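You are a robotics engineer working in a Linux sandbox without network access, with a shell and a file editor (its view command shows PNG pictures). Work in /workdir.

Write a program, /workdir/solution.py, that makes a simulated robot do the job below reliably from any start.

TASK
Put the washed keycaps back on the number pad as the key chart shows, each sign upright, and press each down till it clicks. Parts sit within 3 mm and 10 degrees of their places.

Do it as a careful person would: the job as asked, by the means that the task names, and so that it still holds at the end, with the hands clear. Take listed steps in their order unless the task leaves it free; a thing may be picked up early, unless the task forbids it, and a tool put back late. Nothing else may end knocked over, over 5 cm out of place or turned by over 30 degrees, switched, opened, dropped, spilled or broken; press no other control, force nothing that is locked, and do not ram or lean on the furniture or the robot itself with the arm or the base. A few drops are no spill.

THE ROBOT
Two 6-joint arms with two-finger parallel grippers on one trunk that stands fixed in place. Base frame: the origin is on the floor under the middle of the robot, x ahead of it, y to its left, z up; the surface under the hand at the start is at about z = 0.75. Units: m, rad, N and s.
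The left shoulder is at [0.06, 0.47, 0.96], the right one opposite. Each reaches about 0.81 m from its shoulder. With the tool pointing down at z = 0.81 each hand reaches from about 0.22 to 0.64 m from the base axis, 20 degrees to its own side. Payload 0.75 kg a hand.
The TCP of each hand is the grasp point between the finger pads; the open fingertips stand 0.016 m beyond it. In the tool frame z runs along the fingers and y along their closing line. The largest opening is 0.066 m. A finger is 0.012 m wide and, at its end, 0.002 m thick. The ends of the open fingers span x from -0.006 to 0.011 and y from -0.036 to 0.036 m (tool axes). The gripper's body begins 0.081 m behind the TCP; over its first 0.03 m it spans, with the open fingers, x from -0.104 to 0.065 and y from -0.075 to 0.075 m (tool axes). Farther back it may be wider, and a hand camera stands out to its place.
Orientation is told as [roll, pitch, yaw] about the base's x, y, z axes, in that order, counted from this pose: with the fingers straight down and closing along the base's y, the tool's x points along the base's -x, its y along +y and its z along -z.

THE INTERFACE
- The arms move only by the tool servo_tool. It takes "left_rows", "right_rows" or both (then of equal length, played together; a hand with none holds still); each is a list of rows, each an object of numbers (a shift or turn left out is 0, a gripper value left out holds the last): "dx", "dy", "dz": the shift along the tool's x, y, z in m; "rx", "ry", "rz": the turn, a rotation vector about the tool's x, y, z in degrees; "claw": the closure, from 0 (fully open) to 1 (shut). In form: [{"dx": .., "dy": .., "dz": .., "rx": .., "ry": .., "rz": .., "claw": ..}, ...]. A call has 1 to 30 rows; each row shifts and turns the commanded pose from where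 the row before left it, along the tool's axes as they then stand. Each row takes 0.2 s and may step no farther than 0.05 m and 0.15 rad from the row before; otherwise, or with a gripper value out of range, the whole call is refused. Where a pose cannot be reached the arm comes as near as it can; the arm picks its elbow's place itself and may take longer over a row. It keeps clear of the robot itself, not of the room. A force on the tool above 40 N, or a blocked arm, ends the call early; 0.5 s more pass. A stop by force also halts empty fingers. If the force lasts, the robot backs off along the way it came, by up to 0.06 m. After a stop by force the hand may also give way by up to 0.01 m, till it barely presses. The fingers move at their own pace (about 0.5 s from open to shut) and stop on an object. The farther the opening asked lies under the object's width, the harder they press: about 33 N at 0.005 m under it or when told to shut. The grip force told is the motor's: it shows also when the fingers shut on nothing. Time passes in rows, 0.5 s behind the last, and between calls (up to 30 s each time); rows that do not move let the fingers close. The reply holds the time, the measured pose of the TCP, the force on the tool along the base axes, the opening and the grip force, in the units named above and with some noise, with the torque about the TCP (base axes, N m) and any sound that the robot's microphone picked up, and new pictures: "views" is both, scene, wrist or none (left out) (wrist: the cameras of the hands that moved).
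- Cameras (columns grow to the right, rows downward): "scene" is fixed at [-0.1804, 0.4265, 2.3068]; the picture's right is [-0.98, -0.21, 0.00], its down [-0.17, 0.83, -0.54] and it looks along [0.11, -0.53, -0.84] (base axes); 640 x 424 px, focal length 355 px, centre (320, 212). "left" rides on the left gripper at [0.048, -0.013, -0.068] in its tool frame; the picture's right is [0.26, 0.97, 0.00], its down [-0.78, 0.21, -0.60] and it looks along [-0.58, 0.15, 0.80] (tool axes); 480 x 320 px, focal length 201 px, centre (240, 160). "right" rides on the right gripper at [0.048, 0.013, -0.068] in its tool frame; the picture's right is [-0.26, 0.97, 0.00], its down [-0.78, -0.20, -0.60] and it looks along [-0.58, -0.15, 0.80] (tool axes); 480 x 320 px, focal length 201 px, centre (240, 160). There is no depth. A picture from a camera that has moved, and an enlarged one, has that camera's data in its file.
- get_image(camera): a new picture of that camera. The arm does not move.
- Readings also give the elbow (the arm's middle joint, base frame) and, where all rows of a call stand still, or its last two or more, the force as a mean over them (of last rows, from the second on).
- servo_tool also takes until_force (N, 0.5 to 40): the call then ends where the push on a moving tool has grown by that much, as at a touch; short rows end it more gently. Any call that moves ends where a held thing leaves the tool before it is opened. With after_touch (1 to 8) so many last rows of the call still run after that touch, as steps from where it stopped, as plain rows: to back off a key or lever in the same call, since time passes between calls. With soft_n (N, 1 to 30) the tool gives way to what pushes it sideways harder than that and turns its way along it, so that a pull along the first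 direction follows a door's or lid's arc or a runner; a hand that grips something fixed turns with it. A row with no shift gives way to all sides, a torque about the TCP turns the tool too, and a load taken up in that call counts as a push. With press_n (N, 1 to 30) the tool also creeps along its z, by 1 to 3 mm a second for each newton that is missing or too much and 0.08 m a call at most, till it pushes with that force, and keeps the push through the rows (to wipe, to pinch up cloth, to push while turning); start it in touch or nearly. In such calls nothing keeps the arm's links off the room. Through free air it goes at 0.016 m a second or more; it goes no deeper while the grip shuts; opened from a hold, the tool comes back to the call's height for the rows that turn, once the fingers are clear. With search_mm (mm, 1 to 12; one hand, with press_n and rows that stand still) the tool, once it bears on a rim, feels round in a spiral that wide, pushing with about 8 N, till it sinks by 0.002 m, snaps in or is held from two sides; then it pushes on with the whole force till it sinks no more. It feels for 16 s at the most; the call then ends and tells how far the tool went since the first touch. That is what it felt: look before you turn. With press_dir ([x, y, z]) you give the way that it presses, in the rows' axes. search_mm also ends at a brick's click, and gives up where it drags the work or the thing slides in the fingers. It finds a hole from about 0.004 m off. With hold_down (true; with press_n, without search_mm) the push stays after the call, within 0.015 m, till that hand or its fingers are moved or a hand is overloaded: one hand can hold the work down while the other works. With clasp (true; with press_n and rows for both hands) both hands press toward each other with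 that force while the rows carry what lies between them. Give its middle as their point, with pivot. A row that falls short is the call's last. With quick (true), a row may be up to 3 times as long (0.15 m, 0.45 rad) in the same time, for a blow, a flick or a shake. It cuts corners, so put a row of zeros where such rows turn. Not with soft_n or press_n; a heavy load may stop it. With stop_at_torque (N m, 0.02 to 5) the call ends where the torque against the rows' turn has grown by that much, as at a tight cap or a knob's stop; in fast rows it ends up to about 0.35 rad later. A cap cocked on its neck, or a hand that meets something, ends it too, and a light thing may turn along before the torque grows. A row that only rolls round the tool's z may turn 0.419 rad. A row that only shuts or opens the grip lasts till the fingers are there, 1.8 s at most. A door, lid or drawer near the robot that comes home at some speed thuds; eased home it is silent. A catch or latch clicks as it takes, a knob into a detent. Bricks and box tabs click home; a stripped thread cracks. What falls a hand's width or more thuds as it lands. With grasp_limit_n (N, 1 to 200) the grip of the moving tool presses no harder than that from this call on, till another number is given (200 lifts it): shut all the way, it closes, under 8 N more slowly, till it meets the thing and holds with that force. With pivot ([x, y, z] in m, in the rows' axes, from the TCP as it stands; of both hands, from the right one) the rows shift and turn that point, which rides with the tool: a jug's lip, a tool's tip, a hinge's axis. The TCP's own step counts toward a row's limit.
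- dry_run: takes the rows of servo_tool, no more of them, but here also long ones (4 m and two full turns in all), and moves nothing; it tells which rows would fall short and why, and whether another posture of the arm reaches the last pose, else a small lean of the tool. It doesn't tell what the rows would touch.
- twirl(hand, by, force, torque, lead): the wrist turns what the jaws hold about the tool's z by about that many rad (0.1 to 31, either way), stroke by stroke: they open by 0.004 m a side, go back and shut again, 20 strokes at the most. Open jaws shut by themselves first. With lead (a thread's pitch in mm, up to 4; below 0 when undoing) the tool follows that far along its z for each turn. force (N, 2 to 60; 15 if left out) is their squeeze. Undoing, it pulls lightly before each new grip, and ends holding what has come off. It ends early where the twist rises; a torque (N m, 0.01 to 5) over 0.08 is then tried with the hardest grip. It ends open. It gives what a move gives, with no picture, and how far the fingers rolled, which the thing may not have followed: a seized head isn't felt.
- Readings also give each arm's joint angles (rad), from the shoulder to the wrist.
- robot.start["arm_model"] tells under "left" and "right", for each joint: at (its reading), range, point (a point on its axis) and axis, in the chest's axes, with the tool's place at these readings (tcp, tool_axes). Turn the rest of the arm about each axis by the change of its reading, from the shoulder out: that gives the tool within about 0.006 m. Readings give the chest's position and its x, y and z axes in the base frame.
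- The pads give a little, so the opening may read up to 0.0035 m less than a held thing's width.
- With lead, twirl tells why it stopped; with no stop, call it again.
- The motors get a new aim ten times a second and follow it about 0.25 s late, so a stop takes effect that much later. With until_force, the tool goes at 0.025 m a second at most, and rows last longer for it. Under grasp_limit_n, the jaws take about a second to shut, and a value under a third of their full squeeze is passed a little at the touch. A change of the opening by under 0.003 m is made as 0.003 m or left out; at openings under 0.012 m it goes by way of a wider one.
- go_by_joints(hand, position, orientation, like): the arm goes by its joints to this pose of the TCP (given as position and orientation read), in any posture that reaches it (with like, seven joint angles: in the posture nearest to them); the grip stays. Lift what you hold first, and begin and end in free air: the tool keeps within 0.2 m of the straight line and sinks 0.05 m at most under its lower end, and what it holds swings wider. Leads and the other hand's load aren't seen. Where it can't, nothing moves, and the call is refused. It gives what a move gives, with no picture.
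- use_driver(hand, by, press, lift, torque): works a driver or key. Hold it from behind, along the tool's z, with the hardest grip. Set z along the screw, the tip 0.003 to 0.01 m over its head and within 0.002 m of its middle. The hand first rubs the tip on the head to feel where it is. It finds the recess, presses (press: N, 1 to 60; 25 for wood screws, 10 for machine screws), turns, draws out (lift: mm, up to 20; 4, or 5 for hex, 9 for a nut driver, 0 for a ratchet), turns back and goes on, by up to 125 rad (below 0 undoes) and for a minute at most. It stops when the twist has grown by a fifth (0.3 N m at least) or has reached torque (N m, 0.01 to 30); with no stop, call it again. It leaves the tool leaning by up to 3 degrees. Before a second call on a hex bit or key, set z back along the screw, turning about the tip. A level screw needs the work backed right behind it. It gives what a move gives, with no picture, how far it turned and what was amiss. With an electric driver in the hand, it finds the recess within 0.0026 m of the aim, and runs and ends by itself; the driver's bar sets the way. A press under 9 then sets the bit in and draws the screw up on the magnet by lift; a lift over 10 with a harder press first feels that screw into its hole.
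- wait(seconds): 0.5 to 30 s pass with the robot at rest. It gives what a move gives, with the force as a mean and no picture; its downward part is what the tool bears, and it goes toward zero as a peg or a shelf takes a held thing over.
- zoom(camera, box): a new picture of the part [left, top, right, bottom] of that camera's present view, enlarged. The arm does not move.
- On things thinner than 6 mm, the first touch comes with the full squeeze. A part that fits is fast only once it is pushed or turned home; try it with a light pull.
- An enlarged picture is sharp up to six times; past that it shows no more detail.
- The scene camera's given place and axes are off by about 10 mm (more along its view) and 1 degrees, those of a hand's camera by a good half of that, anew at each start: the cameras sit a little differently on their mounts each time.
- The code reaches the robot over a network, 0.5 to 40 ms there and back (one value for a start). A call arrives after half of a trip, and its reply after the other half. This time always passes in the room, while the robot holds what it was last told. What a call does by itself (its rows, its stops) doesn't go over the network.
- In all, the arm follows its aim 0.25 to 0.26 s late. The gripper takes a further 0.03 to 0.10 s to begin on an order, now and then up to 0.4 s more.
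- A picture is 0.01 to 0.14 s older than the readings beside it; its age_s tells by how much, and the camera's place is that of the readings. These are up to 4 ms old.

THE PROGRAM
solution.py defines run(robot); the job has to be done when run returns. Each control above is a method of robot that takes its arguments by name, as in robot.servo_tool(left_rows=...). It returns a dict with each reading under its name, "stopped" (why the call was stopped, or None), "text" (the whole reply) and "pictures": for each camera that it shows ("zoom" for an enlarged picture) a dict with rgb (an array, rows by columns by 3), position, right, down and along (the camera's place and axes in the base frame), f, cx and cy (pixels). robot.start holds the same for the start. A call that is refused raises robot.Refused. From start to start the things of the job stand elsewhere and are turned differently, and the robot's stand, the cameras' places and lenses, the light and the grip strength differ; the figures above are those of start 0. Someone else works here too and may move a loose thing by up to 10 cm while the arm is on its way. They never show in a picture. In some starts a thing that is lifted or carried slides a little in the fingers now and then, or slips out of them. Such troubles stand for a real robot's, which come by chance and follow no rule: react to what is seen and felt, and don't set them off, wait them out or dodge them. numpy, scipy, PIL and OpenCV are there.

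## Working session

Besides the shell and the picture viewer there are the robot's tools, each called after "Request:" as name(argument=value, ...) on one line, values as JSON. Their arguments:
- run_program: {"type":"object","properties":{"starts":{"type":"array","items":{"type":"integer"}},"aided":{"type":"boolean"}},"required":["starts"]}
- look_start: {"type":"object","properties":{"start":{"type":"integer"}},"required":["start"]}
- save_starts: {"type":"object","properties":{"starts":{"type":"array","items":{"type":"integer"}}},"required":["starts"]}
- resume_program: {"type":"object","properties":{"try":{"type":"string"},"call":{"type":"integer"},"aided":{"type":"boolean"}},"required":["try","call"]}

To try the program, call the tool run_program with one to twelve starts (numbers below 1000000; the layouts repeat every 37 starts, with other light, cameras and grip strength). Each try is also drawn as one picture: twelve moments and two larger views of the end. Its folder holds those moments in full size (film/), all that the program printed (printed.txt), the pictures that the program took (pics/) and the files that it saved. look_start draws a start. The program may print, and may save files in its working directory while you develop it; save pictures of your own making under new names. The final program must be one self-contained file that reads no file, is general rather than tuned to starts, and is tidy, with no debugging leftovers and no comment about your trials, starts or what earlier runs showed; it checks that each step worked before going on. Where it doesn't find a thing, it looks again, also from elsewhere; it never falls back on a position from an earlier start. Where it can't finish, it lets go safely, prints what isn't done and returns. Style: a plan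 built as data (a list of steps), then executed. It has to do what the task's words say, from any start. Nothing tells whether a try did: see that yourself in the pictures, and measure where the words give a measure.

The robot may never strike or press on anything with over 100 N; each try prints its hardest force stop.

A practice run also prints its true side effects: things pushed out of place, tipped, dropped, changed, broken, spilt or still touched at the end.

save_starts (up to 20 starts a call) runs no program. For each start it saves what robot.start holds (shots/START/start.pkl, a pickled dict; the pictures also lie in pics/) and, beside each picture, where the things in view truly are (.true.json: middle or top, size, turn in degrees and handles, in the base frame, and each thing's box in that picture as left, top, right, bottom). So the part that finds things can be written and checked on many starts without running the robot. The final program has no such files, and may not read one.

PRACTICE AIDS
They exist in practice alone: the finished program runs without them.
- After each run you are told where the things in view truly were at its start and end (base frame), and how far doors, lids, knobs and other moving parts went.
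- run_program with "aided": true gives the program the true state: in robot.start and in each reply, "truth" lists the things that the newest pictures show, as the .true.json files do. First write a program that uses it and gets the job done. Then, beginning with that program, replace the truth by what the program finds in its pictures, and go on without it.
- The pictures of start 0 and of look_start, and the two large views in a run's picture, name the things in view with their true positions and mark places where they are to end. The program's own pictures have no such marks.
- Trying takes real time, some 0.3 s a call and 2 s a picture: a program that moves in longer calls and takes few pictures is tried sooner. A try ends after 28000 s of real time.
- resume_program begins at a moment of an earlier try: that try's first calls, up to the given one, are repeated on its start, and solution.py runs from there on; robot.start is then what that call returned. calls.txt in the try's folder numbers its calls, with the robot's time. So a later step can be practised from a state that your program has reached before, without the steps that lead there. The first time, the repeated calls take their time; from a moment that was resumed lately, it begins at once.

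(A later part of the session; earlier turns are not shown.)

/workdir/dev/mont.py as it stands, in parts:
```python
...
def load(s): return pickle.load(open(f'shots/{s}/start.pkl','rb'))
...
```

```bash
cd /workdir; cat src/p5_desk.py; cat dev/spy.py dev/drop.py
```

```text
# ---------------------------------------------------------------- what lies where, and how to get at it

def grip_on(quarter, tilt=0.0):
    """The tool's pose in the frame of a thing's top: turned by quarters, and leaning about its closing line."""
    rotation = about_z(quarter * math.pi / 2) @ TOOL_DOWN @ about_y(-tilt)
    return frame((0, 0, 4 * MM - GRIP_DEPTH), rotation) @ frame((0, 0, 4 * MM - FINGERTIP))


# The grips with their costs: upright, leaning toward the camera, and leaning away from it.
GRIPS = [((tilt / 22) ** 2 + 4 * (tilt < 0), grip_on(quarter, tilt * DEG))
         for tilt in (0, 10, 18, 25, 31, 37, 43, -12, -22) for quarter in range(4)]
# The ways to roll a fallen cap: how the hand leans as it takes the cap, and as it lets go.
ROLLS = [(grip_on(2, 40 * DEG), grip_on(2, -28 * DEG)), (grip_on(0, -28 * DEG), grip_on(0, 40 * DEG))]


def width_in(sign, grip):
    return float(2 * half_size(sign) @ np.abs(grip[:2, 1]))


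def opening_for(sign, grip, play):
    return min(width_in(sign, grip) + 2 * play, FULL_OPENING)


def outside(points, pose, half):
    """How far points lie outside a rectangle as seen from above; below zero inside it."""
    beyond = np.abs(carry(inverse(pose), points)[..., :2]) - half
    return np.linalg.norm(np.maximum(beyond, 0), axis=-1) + np.minimum(beyond.max(axis=-1), 0)


def room_at(points, rectangles):
    return np.min([outside(points, *rectangle) for rectangle in rectangles], axis=0)


def outline_of(half):
    return np.array([[a * half[0], b * half[1], 0] for a in (-1, 0, 1) for b in (-1, 0, 1)])


def body_of(pad):
    return flat(pad) @ frame(PAD_MIDDLE), PAD_HALF


def between(start, goal, share):
    spin = wrap(yaw_of(goal) - yaw_of(start))
    return level(*(start[:3, 3] + share * (goal[:3, 3] - start[:3, 3])), yaw_of(start) + share * spin)


def swept_by(start, goal):
    """The rectangles that the pad covers on its way."""
    return [body_of(between(start, goal, share)) for share in np.linspace(0, 1, 9)]


def excess(value, unit):
    return (np.maximum(value, 0) / unit) ** 2


def stack_of(spots, yaw):
    poses = np.tile(level(0, 0, 0, yaw), (len(spots), 1, 1))
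    poses[:, :3, 3] = spots
    return poses


def upright_stretch(side, points):
    """The arm's stretch when it grips at these points from straight above."""
    return np.linalg.norm(points + UP * (HAND + FINGERTIP - GRIP_DEPTH) - SHOULDER[side], axis=-1)


class Desk:
    """What is known of the things, and the choices that follow from it."""

    def __init__(self):
        self.pad = self.home = None  # the pad's pose now and at first
        self.chart, self.chart_face = None, None  # the sign of each cell, and the chart's pose
        self.board = None  # its pose and half size
        self.caps = {}  # the pose of each loose cap
        self.seated = {}  # the sign on each filled cell
        self.clicked = set()
        self.failed = collections.Counter()  # how often each grip has not worked on a cap

    def missing(self):
        return [sign for sign in self.chart if sign not in self.caps and sign not in self.seated.values()]

    def fallen(self):
        return [name for name in FALLEN if name in self.caps]

    def on_pad(self, pose):
        return outside(pose[:3, 3], *body_of(self.pad)) < 0

    def loose_caps(self):
        return [(pose, sign) for sign, pose in self.caps.items()]

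    def seated_caps(self, pad):
        return [(seat_of(pad, cell), sign) for cell, sign in self.seated.items()]

    def others(self, sign):
        """The tops of the pad and of the other loose caps, as rectangles."""
        caps = [(flat(pose), half_size(other)) for pose, other in self.loose_caps() if other != sign]
        return caps + [body_of(self.pad)]

    def note_fallen(self, picture, guess):
        """Note a missing cap if the picture shows one lying on its side or on its sign near the guess."""
        names = {FALLEN[sign in LONG_CAPS] for sign in self.missing()}
        floors = BOARD_Z + MM * np.array([0, 13, 19, 25, 34] if self.on_pad(guess) else [0])
        known = self.loose_caps() + self.seated_caps(fit_pad(picture, self.pad, self.seated, shift_slack=8 * MM)[0])
        found = names and find_fallen(picture, guess, names, floors, known)
        if found:
            self.caps[found[0]] = found[1]

    def top_of(self, pad, cell):
        """The pose of the top of a cell's cap, or else of its stem."""
        return seat_of(pad, cell) if cell in self.seated else pad @ frame(STEMS[cell] + UP * STEM_TOP)

    def strain(self, side, pose, margin=0.0):
        """How hard a pose is for an arm: zero if easy, infinite if out of reach or too near the stand or the chart."""
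        hand = carry(pose, HAND_CORNERS)
        x, y, z = np.moveaxis(hand, -1, 0)
        stand = np.minimum(np.where(z < STAND_TOP, x - STAND_EDGE, 1),
                           np.hypot(x - SHOULDER[side][0], y - SHOULDER[side][1]) - COLUMN_RADIUS)
        along, _, before = np.moveaxis(carry(inverse(self.chart_face), hand), -1, 0)
        beside = np.maximum(CHART_EDGES[0] - along.max(axis=-1), along.min(axis=-1) - CHART_EDGES[1])
        to_stand, to_chart = stand.min(axis=-1) - margin, np.maximum(before.min(axis=-1), beside) - margin
        *_, sway, bend, roll = np.abs(joints_for(side, pose))
        reach, roll = stretch(side, pose) + margin, roll + 20 * margin
        cost = (excess(reach - 0.53, 0.03) + excess(30 * MM - np.minimum(to_stand, to_chart), 11 * MM)
                + 0.05 * roll + excess(roll - 2.6, 0.2) + excess(sway - 1.1, 0.1) + excess(bend - 2, 0.04))
        barred = (reach > FULL_STRETCH) | (to_stand < -12 * MM) | (to_chart < -3 * MM) | (roll > 2.97)
        return np.where(barred, np.inf, cost)

    def finger_room(self, sign, grip):
        """How much room the fingers have at best as they go down around a cap, and their opening for that."""
        cap, tops, choices = flat(self.caps[sign]), self.others(sign), []
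        if self.on_pad(cap):
            tops += [(self.top_of(self.pad, cell), half_size(self.seated[cell]) if cell in self.seated else 3 * MM)
                     for cell in range(len(CELLS))]
        for play in (PICK_PLAY, PAD_PLAY):
            opening = opening_for(sign, grip, play)
            fingers = carry(cap @ grip, [(x * MM, hand * (opening / 2 + y * MM), FINGERTIP - z * MM)
                                         for x in (-6, 2, 10) for hand in (-1, 1) for y in (0, 4) for z in (0, 10)])
            room = min(np.maximum(outside(fingers, top, half), fingers[:, 2] - top[2, 3]).min() for top, half in tops)
            choices.append((min(room, play + 2 * MM), opening))
        return max(choices)

    def grip_cost(self, side, sign, grip):
        cramped = excess(10 * MM - self.finger_room(sign, grip)[0], 3 * MM)
        return self.strain(side, flat(self.caps[sign]) @ grip) + cramped + 3 * (width_in(sign, grip) > 30 * MM)

    def distrust(self, side, sign, grip):
        return 4 * self.failed[side, sign, grip.tobytes()]

    def seating_grips(self, side, sign, pad):
        """The upright grips that suit a cap, each with the strain of holding it so on its stem."""
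        seat = flat(seat_of(pad, self.chart.index(sign)))
        return [(self.strain(side, seat @ grip), grip) for _, grip in GRIPS[:4] if width_in(sign, grip) < 30 * MM]

    def seating_grip(self, side, sign):
        """The grip with which an arm can bring a cap straight to its stem, or None."""
        cap = self.caps[sign]
        ways = [(cost + self.grip_cost(side, sign, grip), grip) for cost, grip in self.seating_grips(side, sign, self.pad)
                if stretch(side, cap @ grip) < EASY_STRETCH + 15 * MM and not is_tipped(cap)]
        ways = [(cost + self.distrust(side, sign, grip), grip) for cost, grip in ways if cost < 9]
        return min(ways, key=lambda way: way[0])[1] if ways else None

    def way_to_press(self, cell):
        """The cost, the arm and the grip with which a cap is best pressed down on its stem."""
        seat = flat(seat_of(self.pad, cell))
        return min(((lean + self.strain(side, seat @ grip), side, grip) for side in SHOULDER for lean, grip in GRIPS
                    if width_in(self.seated[cell], grip) < 30 * MM), key=lambda way: way[0])

    def sits_right(self, picture, cell):
        """Whether a close picture shows the cell's own sign upright in its place."""
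        sign, seat = self.seated[cell], seat_of(self.pad, cell)
        if not picture.shows(carry(seat, box_corners((FACE, FACE), 0, 0))).all():
            return False
        cap, likeness = fit_sign(picture, sign, match_sign(picture, sign, seat, 6 * MM)[0])
        place = picture.at_height(picture.project(cap[:3, 3]), seat[2, 3])
        return likeness > 0.8 and length(place - seat[:3, 3]) < 3 * MM and abs(wrap(yaw_of(cap) - yaw_of(seat))) < 6 * DEG

    def spots(self):
        """Places all over the board, at the height of a cap's top."""
        pose, half = self.board
        x, y = np.meshgrid(*[np.arange(-size, size, 10 * MM) for size in half])
        return carry(pose, np.column_stack([x.ravel(), y.ravel(), np.full(x.size, CAP_HEIGHT)]))

    def ways_to_grip(self, sign, grips=GRIPS):
        """The best ways to take a loose cap, each as its cost, the arm and the grip."""
        return sorted(((lean + self.grip_cost(side, sign, grip) + self.distrust(side, sign, grip), side, grip)
                       for side in SHOULDER for lean, grip in grips), key=lambda way: way[0])[:12]

    def way_to_roll(self, side, name):
        """The grips with which an arm takes a fallen cap and lets go of it; one and the same if it can't roll it."""
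        ways = [(8 * self.on_pad(self.caps[name]), *grips) for grips in ROLLS]
        ways += [(8 + lean, grip, grip) for lean, grip in GRIPS]
        return min(ways, key=lambda way: way[0] + self.grip_cost(side, name, way[1])
                   + self.distrust(side, name, way[1]))[1:]

    def way_to_put(self, sign, cap, ways, worker, goal):
        """The arm, grip and new pose that get a cap off the pad's way to its goal and into the worker's reach.

        Where there is no room for that, any pose off that way will do. Gives None if there is none.
        """
        spots = self.spots()
        blocks = self.others(sign) + swept_by(self.pad, goal)
        spots = spots[room_at(spots, blocks) > CAP_WIDTH]
        next_grips = [(0, grip) for grip, _ in ROLLS] if sign in FALLEN else self.seating_grips(worker, sign, goal)
        choices = []
        for yaw in np.arange(0, 360, 30) * DEG:
            places = stack_of(spots, yaw)
            outlines = carry(places, outline_of(half_size(sign)))
            room, rim = room_at(outlines, blocks).min(axis=1), -outside(outlines, *self.board).max(axis=1)
            onward = np.min([cost + 2 * self.strain(worker, places @ grip, 12 * MM) for cost, grip in next_grips], 0)
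            fitness = (np.where((room < 22 * MM) | (rim < 3 * MM), np.inf, 0) + excess(36 * MM - room, 7 * MM)
                       + excess(15 * MM - rim, 8 * MM) + np.minimum(onward, 20 * (1 + upright_stretch(worker, spots)))
                       + 2 * np.linalg.norm(spots - cap[:3, 3], axis=1) + 0.1 * abs(wrap(yaw - yaw_of(cap))))
            for cost, side, grip in ways:
                costs = cost + fitness + self.strain(side, places @ grip, 5 * MM)
                choices.append((costs.min(), side, grip, places[costs.argmin()]))
        cost, *way = min(choices, key=lambda choice: choice[0])
        return way if cost < math.inf else None

    def in_the_way(self, goal):
        """The loose caps that the pad would touch on its way, or leave too little room to grip."""
        swept = swept_by(self.pad, goal)
        outlines = {sign: carry(pose, outline_of(half_size(sign))) for sign, pose in self.caps.items()}
        return [sign for sign, outline in outlines.items() if room_at(outline, swept).min() < 18 * MM]

    def handle(self, goal):
        """The cost, the arm, the cell and the grip with which the pad is best slid to a pose."""
        way, levers = (inverse(self.pad) @ goal)[:3, 3], STEMS - PAD_MIDDLE
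        heading = way / max(length(way), MM)
        # A grip beside the pad's line of travel twists it; one behind its middle lets it swing round a bare stem.
        beside, behind = np.abs(np.cross(levers, heading)[:, 2]), np.maximum(-levers @ heading, 0)
        choices = []
        for side, (lean, grip) in itertools.product(SHOULDER, GRIPS[:24]):
            costs = sum(self.strain(side, np.array([flat(self.top_of(pad, cell)) for cell in range(len(CELLS))]) @ grip)
                        for pad in (self.pad, between(self.pad, goal, 0.5), goal))
            for cell, cost in enumerate(costs + 2 * lean):
                if cell in self.clicked:
                    cost += (beside[cell] + behind[cell] / 4) / (12 * MM) + 3 * (width_in(self.seated[cell], grip) > 30 * MM)
                else:
                    cost += (beside[cell] + 2 * behind[cell]) / (12 * MM) + 10 * bool(self.clicked)
                choices.append((cost, side, cell, grip))
        return min(choices, key=lambda choice: choice[0])

    def workplace(self, side):
        """The cost and the pose of the best place for the pad where one arm reaches all its stems."""
        spots, choices = self.spots(), []
        helper = next(other for other in SHOULDER if other != side)
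        shared = spots[(upright_stretch(side, spots) < 0.55) & (upright_stretch(helper, spots) < 0.62)
                       & (outside(spots, *self.board) < -20 * MM) & (spots[:, 0] > STAND_EDGE + 80 * MM)]
        for x, y in itertools.product(np.arange(-20, 11) * 0.01, np.arange(-30, 31) * 0.01):
            goal = frame((x, y, 0)) @ flat(self.pad)
            seats = carry(goal, STEMS + UP * SEATED_TOP)
            reach, nearest = upright_stretch(side, seats).max(), seats[:, 0].min() - STAND_EDGE
            overhang = outside(carry(body_of(goal)[0], outline_of(PAD_HALF)), *self.board).max()
            if 0.5 < reach < EASY_STRETCH + 10 * MM and overhang < 5 * MM and nearest > 80 * MM:
                no_handover = not np.any(outside(shared, *body_of(goal)) > 50 * MM)
                choices.append((2 * excess(reach - 0.53, 0.03) + 15 * math.hypot(x, y) + len(self.in_the_way(goal))
                                + excess(overhang + 10 * MM, 10 * MM) + excess(100 * MM - nearest, 12 * MM)
                                + 20 * no_handover, goal))
        cost, goal = min(choices, key=lambda choice: choice[0], default=(math.inf, self.pad))
        return cost + self.handle(goal)[0], goal


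import pickle, time, traceback, builtins
np.set_printoptions(precision=1, suppress=True, linewidth=170)
LOG=[]; TRACE=[]; STACK=[]
def trace(*a): TRACE.append(f"{len(LOG):4d} {'.'*len(STACK)}"+' '.join(str(x) for x in a))
def dpose(A,B):
    D=inverse(A)@B; return np.round(np.r_[D[:3,3]*1e3,turn_of(D[:3,:3])/DEG],1)
def short(x):
    if isinstance(x,Arm): return x.side[0]
    if isinstance(x,np.ndarray) and x.shape==(4,4): return f"<{x[0,3]*1e3:.0f},{x[1,3]*1e3:.0f},{x[2,3]*1e3:.0f},y{yaw_of(x)/DEG:.0f},t{math.acos(min(1,abs(x[2,2])))/DEG:.0f}>"
    if isinstance(x,np.ndarray): return str(np.round(x*1e3))
    if isinstance(x,float): return f'{x:.3f}'
    return str(x)
class Spy:
    def __init__(s,r): s._r=r; s.start=r.start; s.Refused=r.Refused
    def __getattr__(s,n):
        def f(**k):
            d=getattr(s._r,n)(**k); e=dict(d); e.pop('text',None)
            e['pictures']={a:{**b,'rgb':None} for a,b in (d.get('pictures') or {}).items()}
            LOG.append(['/'.join(STACK),n,e,k,None])
            if d.get('heard') or d.get('stopped'): trace('HEARD',d.get('heard'),d.get('stopped'))
            return d
        return f
def wrapm(name):
    f=getattr(Job,name)
    def g(self,*a):
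        if name not in('inspect','see_pad','see_held','descend','push_home','let_go'): trace(name,*map(short,a))
        STACK.append(name); old=self.desk.pad; h=a[0].held if name=='see_held' else None
        try: r=f(self,*a)
        except Setback as e:
            if not getattr(e,'seen',0): trace('SETBACK',e); e.seen=1; builtins.print(len(LOG),end=' ')
            raise
        finally: STACK.pop()
        if name=='see_pad':
            arm=a[0]; x=''
            if arm.holds: x=dpose(seat_of(self.desk.pad,self.desk.chart.index(arm.holds)),arm.pose@arm.held)
            trace('pad' if r else 'NOPAD',dpose(old,self.desk.pad),x)
        if name=='see_held': trace('held',dpose(h,a[0].held),a[0].opening)
        if name=='descend': trace('desc',dpose(a[1],a[0].pose),round(stretch(a[0].side,a[1]),3))
        if name=='get_bearings': trace('pad',short(self.desk.pad),*[(x.bias/DEG,np.array(x.shifts).round(4).tolist()) for x in self.arms.values()])
        if name=='study_chart': trace(self.desk.chart,short(self.desk.chart_face))
        if name=='scan' or name=='inspect' and (self.desk.fallen() or 'roll' in STACK): trace('caps',len(self.desk.caps),'missing',self.desk.missing(),{k[:6]:short(self.desk.caps[k]) for k in self.desk.fallen()})
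        if name=='choose_workplace': trace(self.worker,short(self.workplace),short(self.desk.board[0]),short(self.desk.board[1]),{k:short(v) for k,v in self.desk.caps.items()})
        if name=='slide': trace('slid',short(self.desk.pad))
        if name in('thread',): trace('->',r,'load',a[0].load)
        return r
    setattr(Job,name,g)
for _n in 'get_bearings study_chart scan survey find_pad see_pad see_held descend pick put roll inspect shift thread push_home seat set_straight take_hold press choose_workplace clear_way slide drag check let_go'.split():
    if hasattr(Job,_n): wrapm(_n)
_pf=Arm.picture_from
def _pf2(self,data):
    p=_pf(self,data); LOG[-1][4]=(p.pose,self.pose); return p
Arm.picture_from=_pf2
_run=run
def run(robot):
    T0=time.time()
    try: _run(Spy(robot))
    finally:
        builtins.print('calls',len(LOG),'clock',round(time.time()-T0))
        pickle.dump(LOG,open('log.pkl','wb')); open('trace.txt','w').write('\n'.join(TRACE)+'\n')


import random
_rng=random.Random()
DROPS={'n':0,'at':None,'phase':None}
DROP_COUNT,CALL_LIMIT=4,1500
PHASES=['carry','over','low','tumble','tumble']
_pick=Job.pick
def _drop(arm,rows,k):
    DROPS['phase']=None
    rows=[dict(r) for r in rows[:min(k,22)+3]]; k=min(k,22,len(rows)-1)
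    aim=DROPS['aim0']
    for r in rows: aim=aim@nudge(np.array([r['dx'],r['dy'],r['dz'],r['rx']*DEG,r['ry']*DEG,r['rz']*DEG]))
    rows+=[{},{},{},{}]
    rows[k]['claw']=float(max(0,1-(arm.opening+0.007)/FULL_OPENING)); rows[k+2]['claw']=1.0
    _servo(arm,rows); arm.aim=aim; arm.adrift=True
    raise Setback('test drop')
def _pick2(self,arm,sign,grip):
    DROPS['n']+=1
    if DROPS['at'] is None:
        _rng.seed(int(arm.robot.start['pictures']['scene']['rgb'].sum()))
        DROPS['at']={n:_rng.choice(PHASES) for n in _rng.sample(range(2,30,2),DROP_COUNT)}
    DROPS['phase']=None
    _pick(self,arm,sign,grip)
    ph=DROPS['at'].get(DROPS['n'])
    if ph=='tumble':
        for lean in (45,-45,35,-35):
            goal=raised(arm.pose@nudge([0,0,0,0,lean*DEG,0]),0.005)
            if self.desk.strain(arm.side,goal)<8 and -goal[2,2]>0.66: arm.move(goal); break
        trace('DROP',sign,ph,short(arm.pose)); builtins.print(len(LOG),'DROP',sign,ph,end=' ')
        arm.grip(arm.opening+.007); arm.grip(0); arm.adrift=True
        raise Setback('test drop')
    DROPS['phase']=ph
Job.pick=_pick2
_play=Arm.play
def _play2(self,*a):
    DROPS['aim0']=self.aim
    if len(LOG)>CALL_LIMIT: raise SystemError('call limit')
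    return _play(self,*a)
Arm.play=_play2
_servo=Arm.servo
def _servo2(self,rows):
    ph=DROPS['phase']
    if self.holds and ph and len(rows)>=3 and STACK and STACK[-1] in('shift','thread') and 'dx' in rows[0]:
        k=None
        if ph=='carry': k=_rng.randrange(0,len(rows)-1)
        if ph=='over' or ph=='low' and (STACK[-1]=='shift' or _rng.random()<.4): k=len(rows)-1
        if k is not None:
            trace('DROP',self.holds,ph,k,len(rows),short(self.pose)); builtins.print(len(LOG),'DROP',self.holds,ph,end=' ')
            _drop(self,rows,k)
    return _servo(self,rows)
Arm.servo=_servo2
```

```bash
cd /workdir; cat dev/sh.py; python3 - <<'E'
import pickle
L=pickle.load(open('runs/019_start33/log.pkl','rb'))
for i in range(698,812):
    s,n,e,k,p=L[i]
    if n!='servo_tool': print(i,s,n,end=' | ')
E
```

```text
from lib import *
# usage: sh.py run start:i,i,a-b ... [c=cols]
run=sys.argv[1]; fs=[]; cols=3
for a in sys.argv[2:]:
    if a.startswith('c='): cols=int(a[2:]); continue
    s,ids=a.split(':'); R=Run(run,s)
    for t in ids.split(','):
        lo,hi=(t.split('-')*2)[:2] if '-' in t else (t,t)
        fs+=[(s,R,i) for i in range(int(lo),int(hi)+1) if i in R.file]
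tile([cv2.imread(r.file[i]) for s,r,i in fs],cols,'/workdir/view/a.png',[f'{s}:{i} {r.L[i][0]}' for s,r,i in fs],.8); print(len(fs))
698 seat/thread/see_pad get_image | 703 shift/pick/inspect zoom | 705 find_pad get_image | 707 scan get_image | 709 roll/inspect zoom | 712 survey/scan get_image | 713 survey/scan zoom | 714 survey/scan zoom | 715 survey/scan zoom | 717 survey/scan get_image | 718 survey/scan zoom | 719 survey/scan zoom | 720 survey/scan zoom | 721 survey/scan zoom | 722 survey/scan zoom | 725 survey/scan get_image | 726 survey/scan zoom | 728 roll/inspect zoom | 743 roll/inspect zoom | 746 seat/pick/inspect zoom | 748 seat/pick zoom | 754 seat/thread/see_pad get_image | 755 seat/thread/see_held zoom | 757 seat/thread/see_held zoom | 758 seat/thread/see_pad get_image | 760 seat/thread/see_pad get_image | 762 seat/thread/see_pad get_image | 769 check/see_pad get_image | 770 check zoom | 771 check zoom | 772 check zoom | 773 check zoom | 774 check zoom | 775 check zoom | 777 check/see_pad get_image | 778 check zoom | 780 slide/take_hold/see_pad get_image | 782 slide/take_hold/see_pad get_image | 786 slide/drag/see_pad get_image | 788 slide/drag/see_pad get_image | 790 slide/drag/see_pad get_image | 792 slide/drag/see_pad get_image | 797 slide/see_pad get_image | 799 check/see_pad get_image | 800 check zoom | 801 check zoom | 802 check zoom | 803 check zoom | 805 check/see_pad get_image | 806 check zoom | Traceback (most recent call last):
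  File "<stdin>", line 4, in <module>
IndexError: list index out of range
```

```bash
cd /workdir; python3 dev/sh.py 019 33:698,703,709,726,728,743,754,769,771,799,801,802 c=3; python3 - <<'E'
import pickle,numpy as np
L=pickle.load(open('runs/019_start33/log.pkl','rb'))
for i in range(729,742):
    s,n,e,k,p=L[i]
    print(i,s,n,e.get('right_position'),e.get('right_ft_force'),e.get('right_gripper_width'),e.get('heard'))
E
```

```text
12
729 roll servo_tool [0.3523, -0.1058, 0.8366] [6.0, 9.8, -3.4] 0.038 None
730 roll servo_tool [0.3507, -0.111, 0.8371] [4.9, 7.6, -2.9] 0.038 None
731 roll servo_tool [0.3513, -0.1106, 0.815] [2.0, 1.4, 3.5] 0.038 None
732 roll/descend servo_tool [0.3516, -0.1099, 0.8021] [-3.1, 0.7, 12.6] 0.0386 None
733 roll/descend servo_tool [0.3517, -0.1099, 0.8019] [-4.5, -0.3, 13.2] 0.0386 None
734 roll servo_tool [0.3531, -0.1114, 0.8011] [-2.4, -2.0, 9.9] 0.0211 None
735 roll servo_tool [0.3533, -0.1098, 0.8371] [0.2, -1.3, -5.8] 0.0211 pop
736 roll servo_tool [0.3588, -0.2487, 0.8502] [8.5, 2.2, -4.2] 0.0211 None
737 roll/put servo_tool [0.361, -0.2521, 0.8024] [2.4, 0.9, 3.6] 0.0211 None
738 roll/put servo_tool [0.3646, -0.2524, 0.7887] [-6.2, -2.1, 4.0] 0.0211 None
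739 roll/put servo_tool [0.3645, -0.2529, 0.7884] [-3.0, -1.2, -0.2] 0.0211 None
740 roll/put servo_tool [0.3647, -0.2528, 0.7885] [-1.0, -1.9, 0.3] 0.034 None
741 roll/put servo_tool [0.3643, -0.2529, 0.8502] [-1.5, 0.5, -6.4] 0.034 None
```

View /workdir/view/a.png

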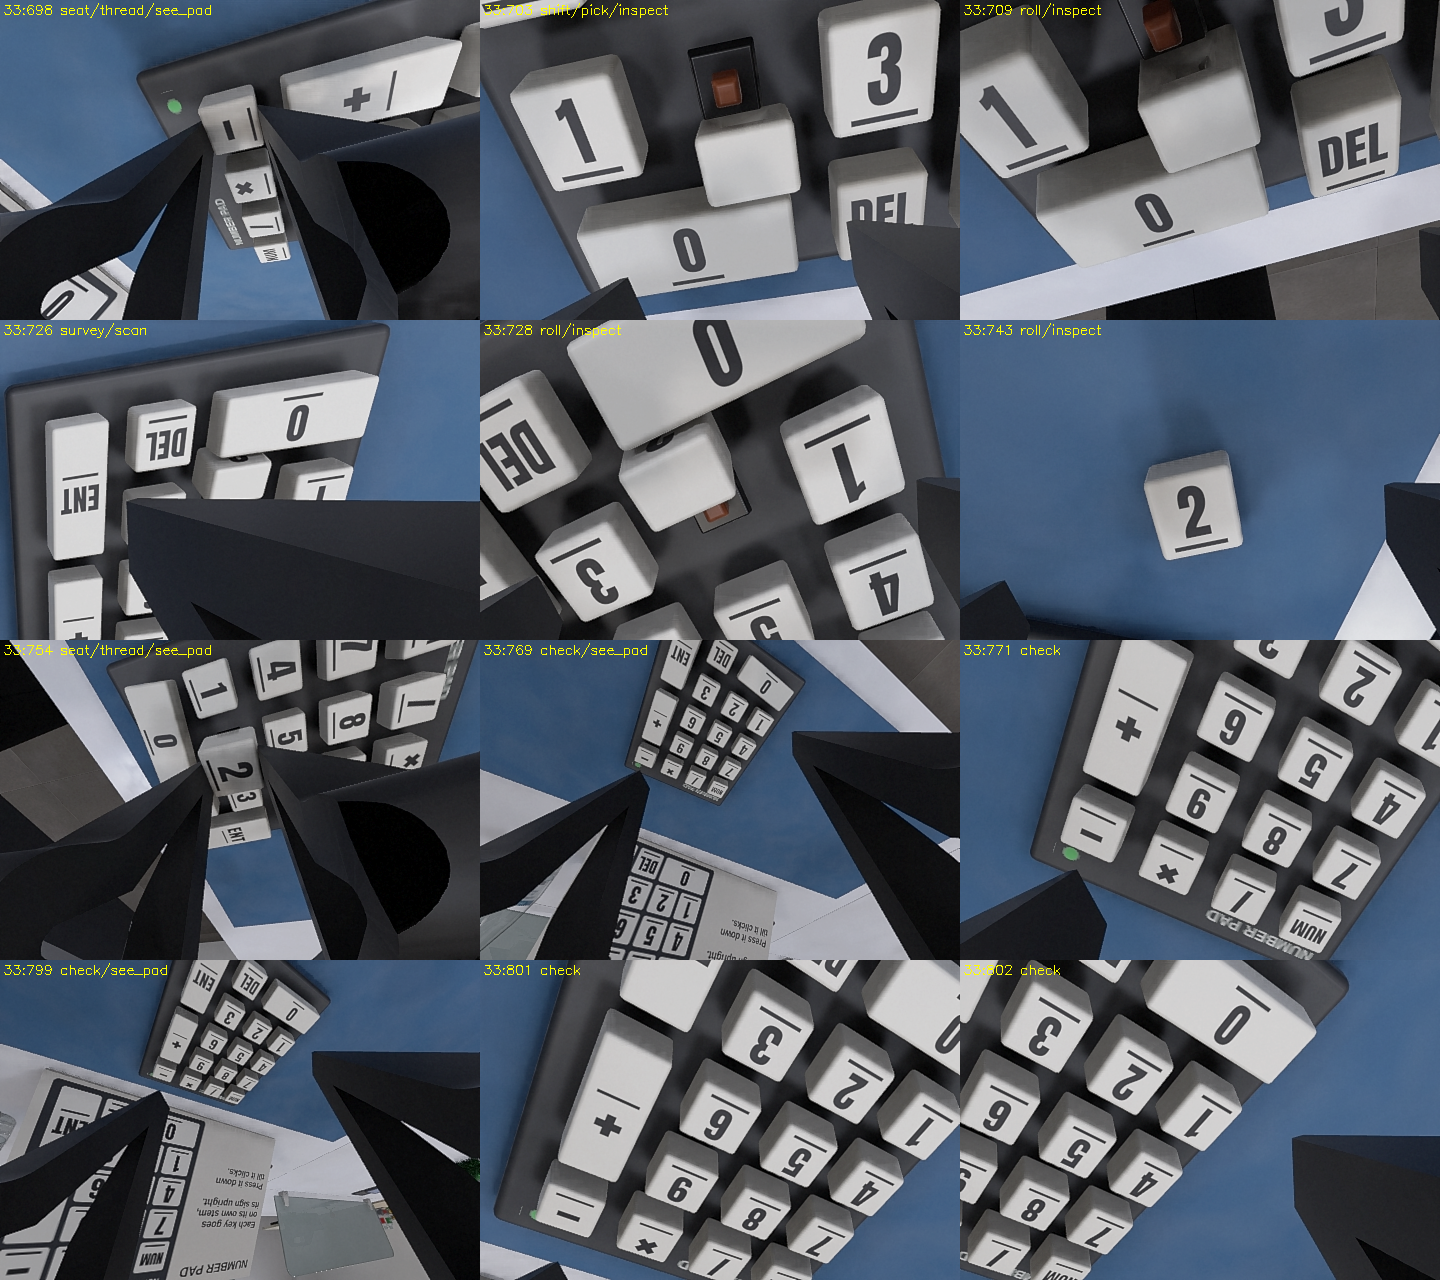

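```bash
cd /workdir; python3 - <<'E'
import pickle,glob
for f in sorted(glob.glob('runs/01[4-9]_start*/log.pkl')):
    L=pickle.load(open(f,'rb'))
    ev=[(i,s,str(e.get('heard'))) for i,(s,n,e,k,p) in enumerate(L) if e.get('heard')]
    for j,(i,s,h) in enumerate(ev):
        if 'pop' in h: print(f.split('/')[1],i,s,h,'-> next',ev[j+1] if j+1<len(ev) else None)
E
grep -h "press " runs/01[6-9]_start*/trace.txt | head -30
```

```text
015_start28 781 let_go pop -> next None
016_start13 766 slide/drag pop -> next (768, 'slide/drag', 'snap')
016_start25 802 slide/drag pop -> next (816, 'slide/drag', 'snap')
016_start25 822 slide pop -> next (868, 'press/push_home', 'snap')
016_start36 865 slide/drag pop -> next (867, 'slide/drag', 'snap')
016_start36 905 slide/drag pop -> next (907, 'slide/drag', 'pop')
016_start36 907 slide/drag pop -> next (909, 'slide/drag', 'snap')
016_start36 948 slide/drag pop -> next (952, 'slide/drag', 'pop')
016_start36 952 slide/drag pop -> next (954, 'slide/drag', 'snap')
016_start36 1329 slide/drag pop -> next (1338, 'slide', 'snap')
018_start23 808 slide/drag pop -> next (815, 'slide/drag/set_straight/push_home', 'snap')
018_start23 816 slide/drag pop -> next (823, 'slide/drag/set_straight/push_home', 'snap')
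019_start33 735 roll pop -> next (764, 'seat/push_home', 'snap')
 826 press 9
 863 press 15
 408 .press 4
1005 press 11
1019 press 16
1027 press 14
1048 press 14
1068 press 14
1088 press 14
1108 press 14
1358 press 15
 727 press 16
 760 press 16
 793 press 16
 826 press 16
 859 press 16
```

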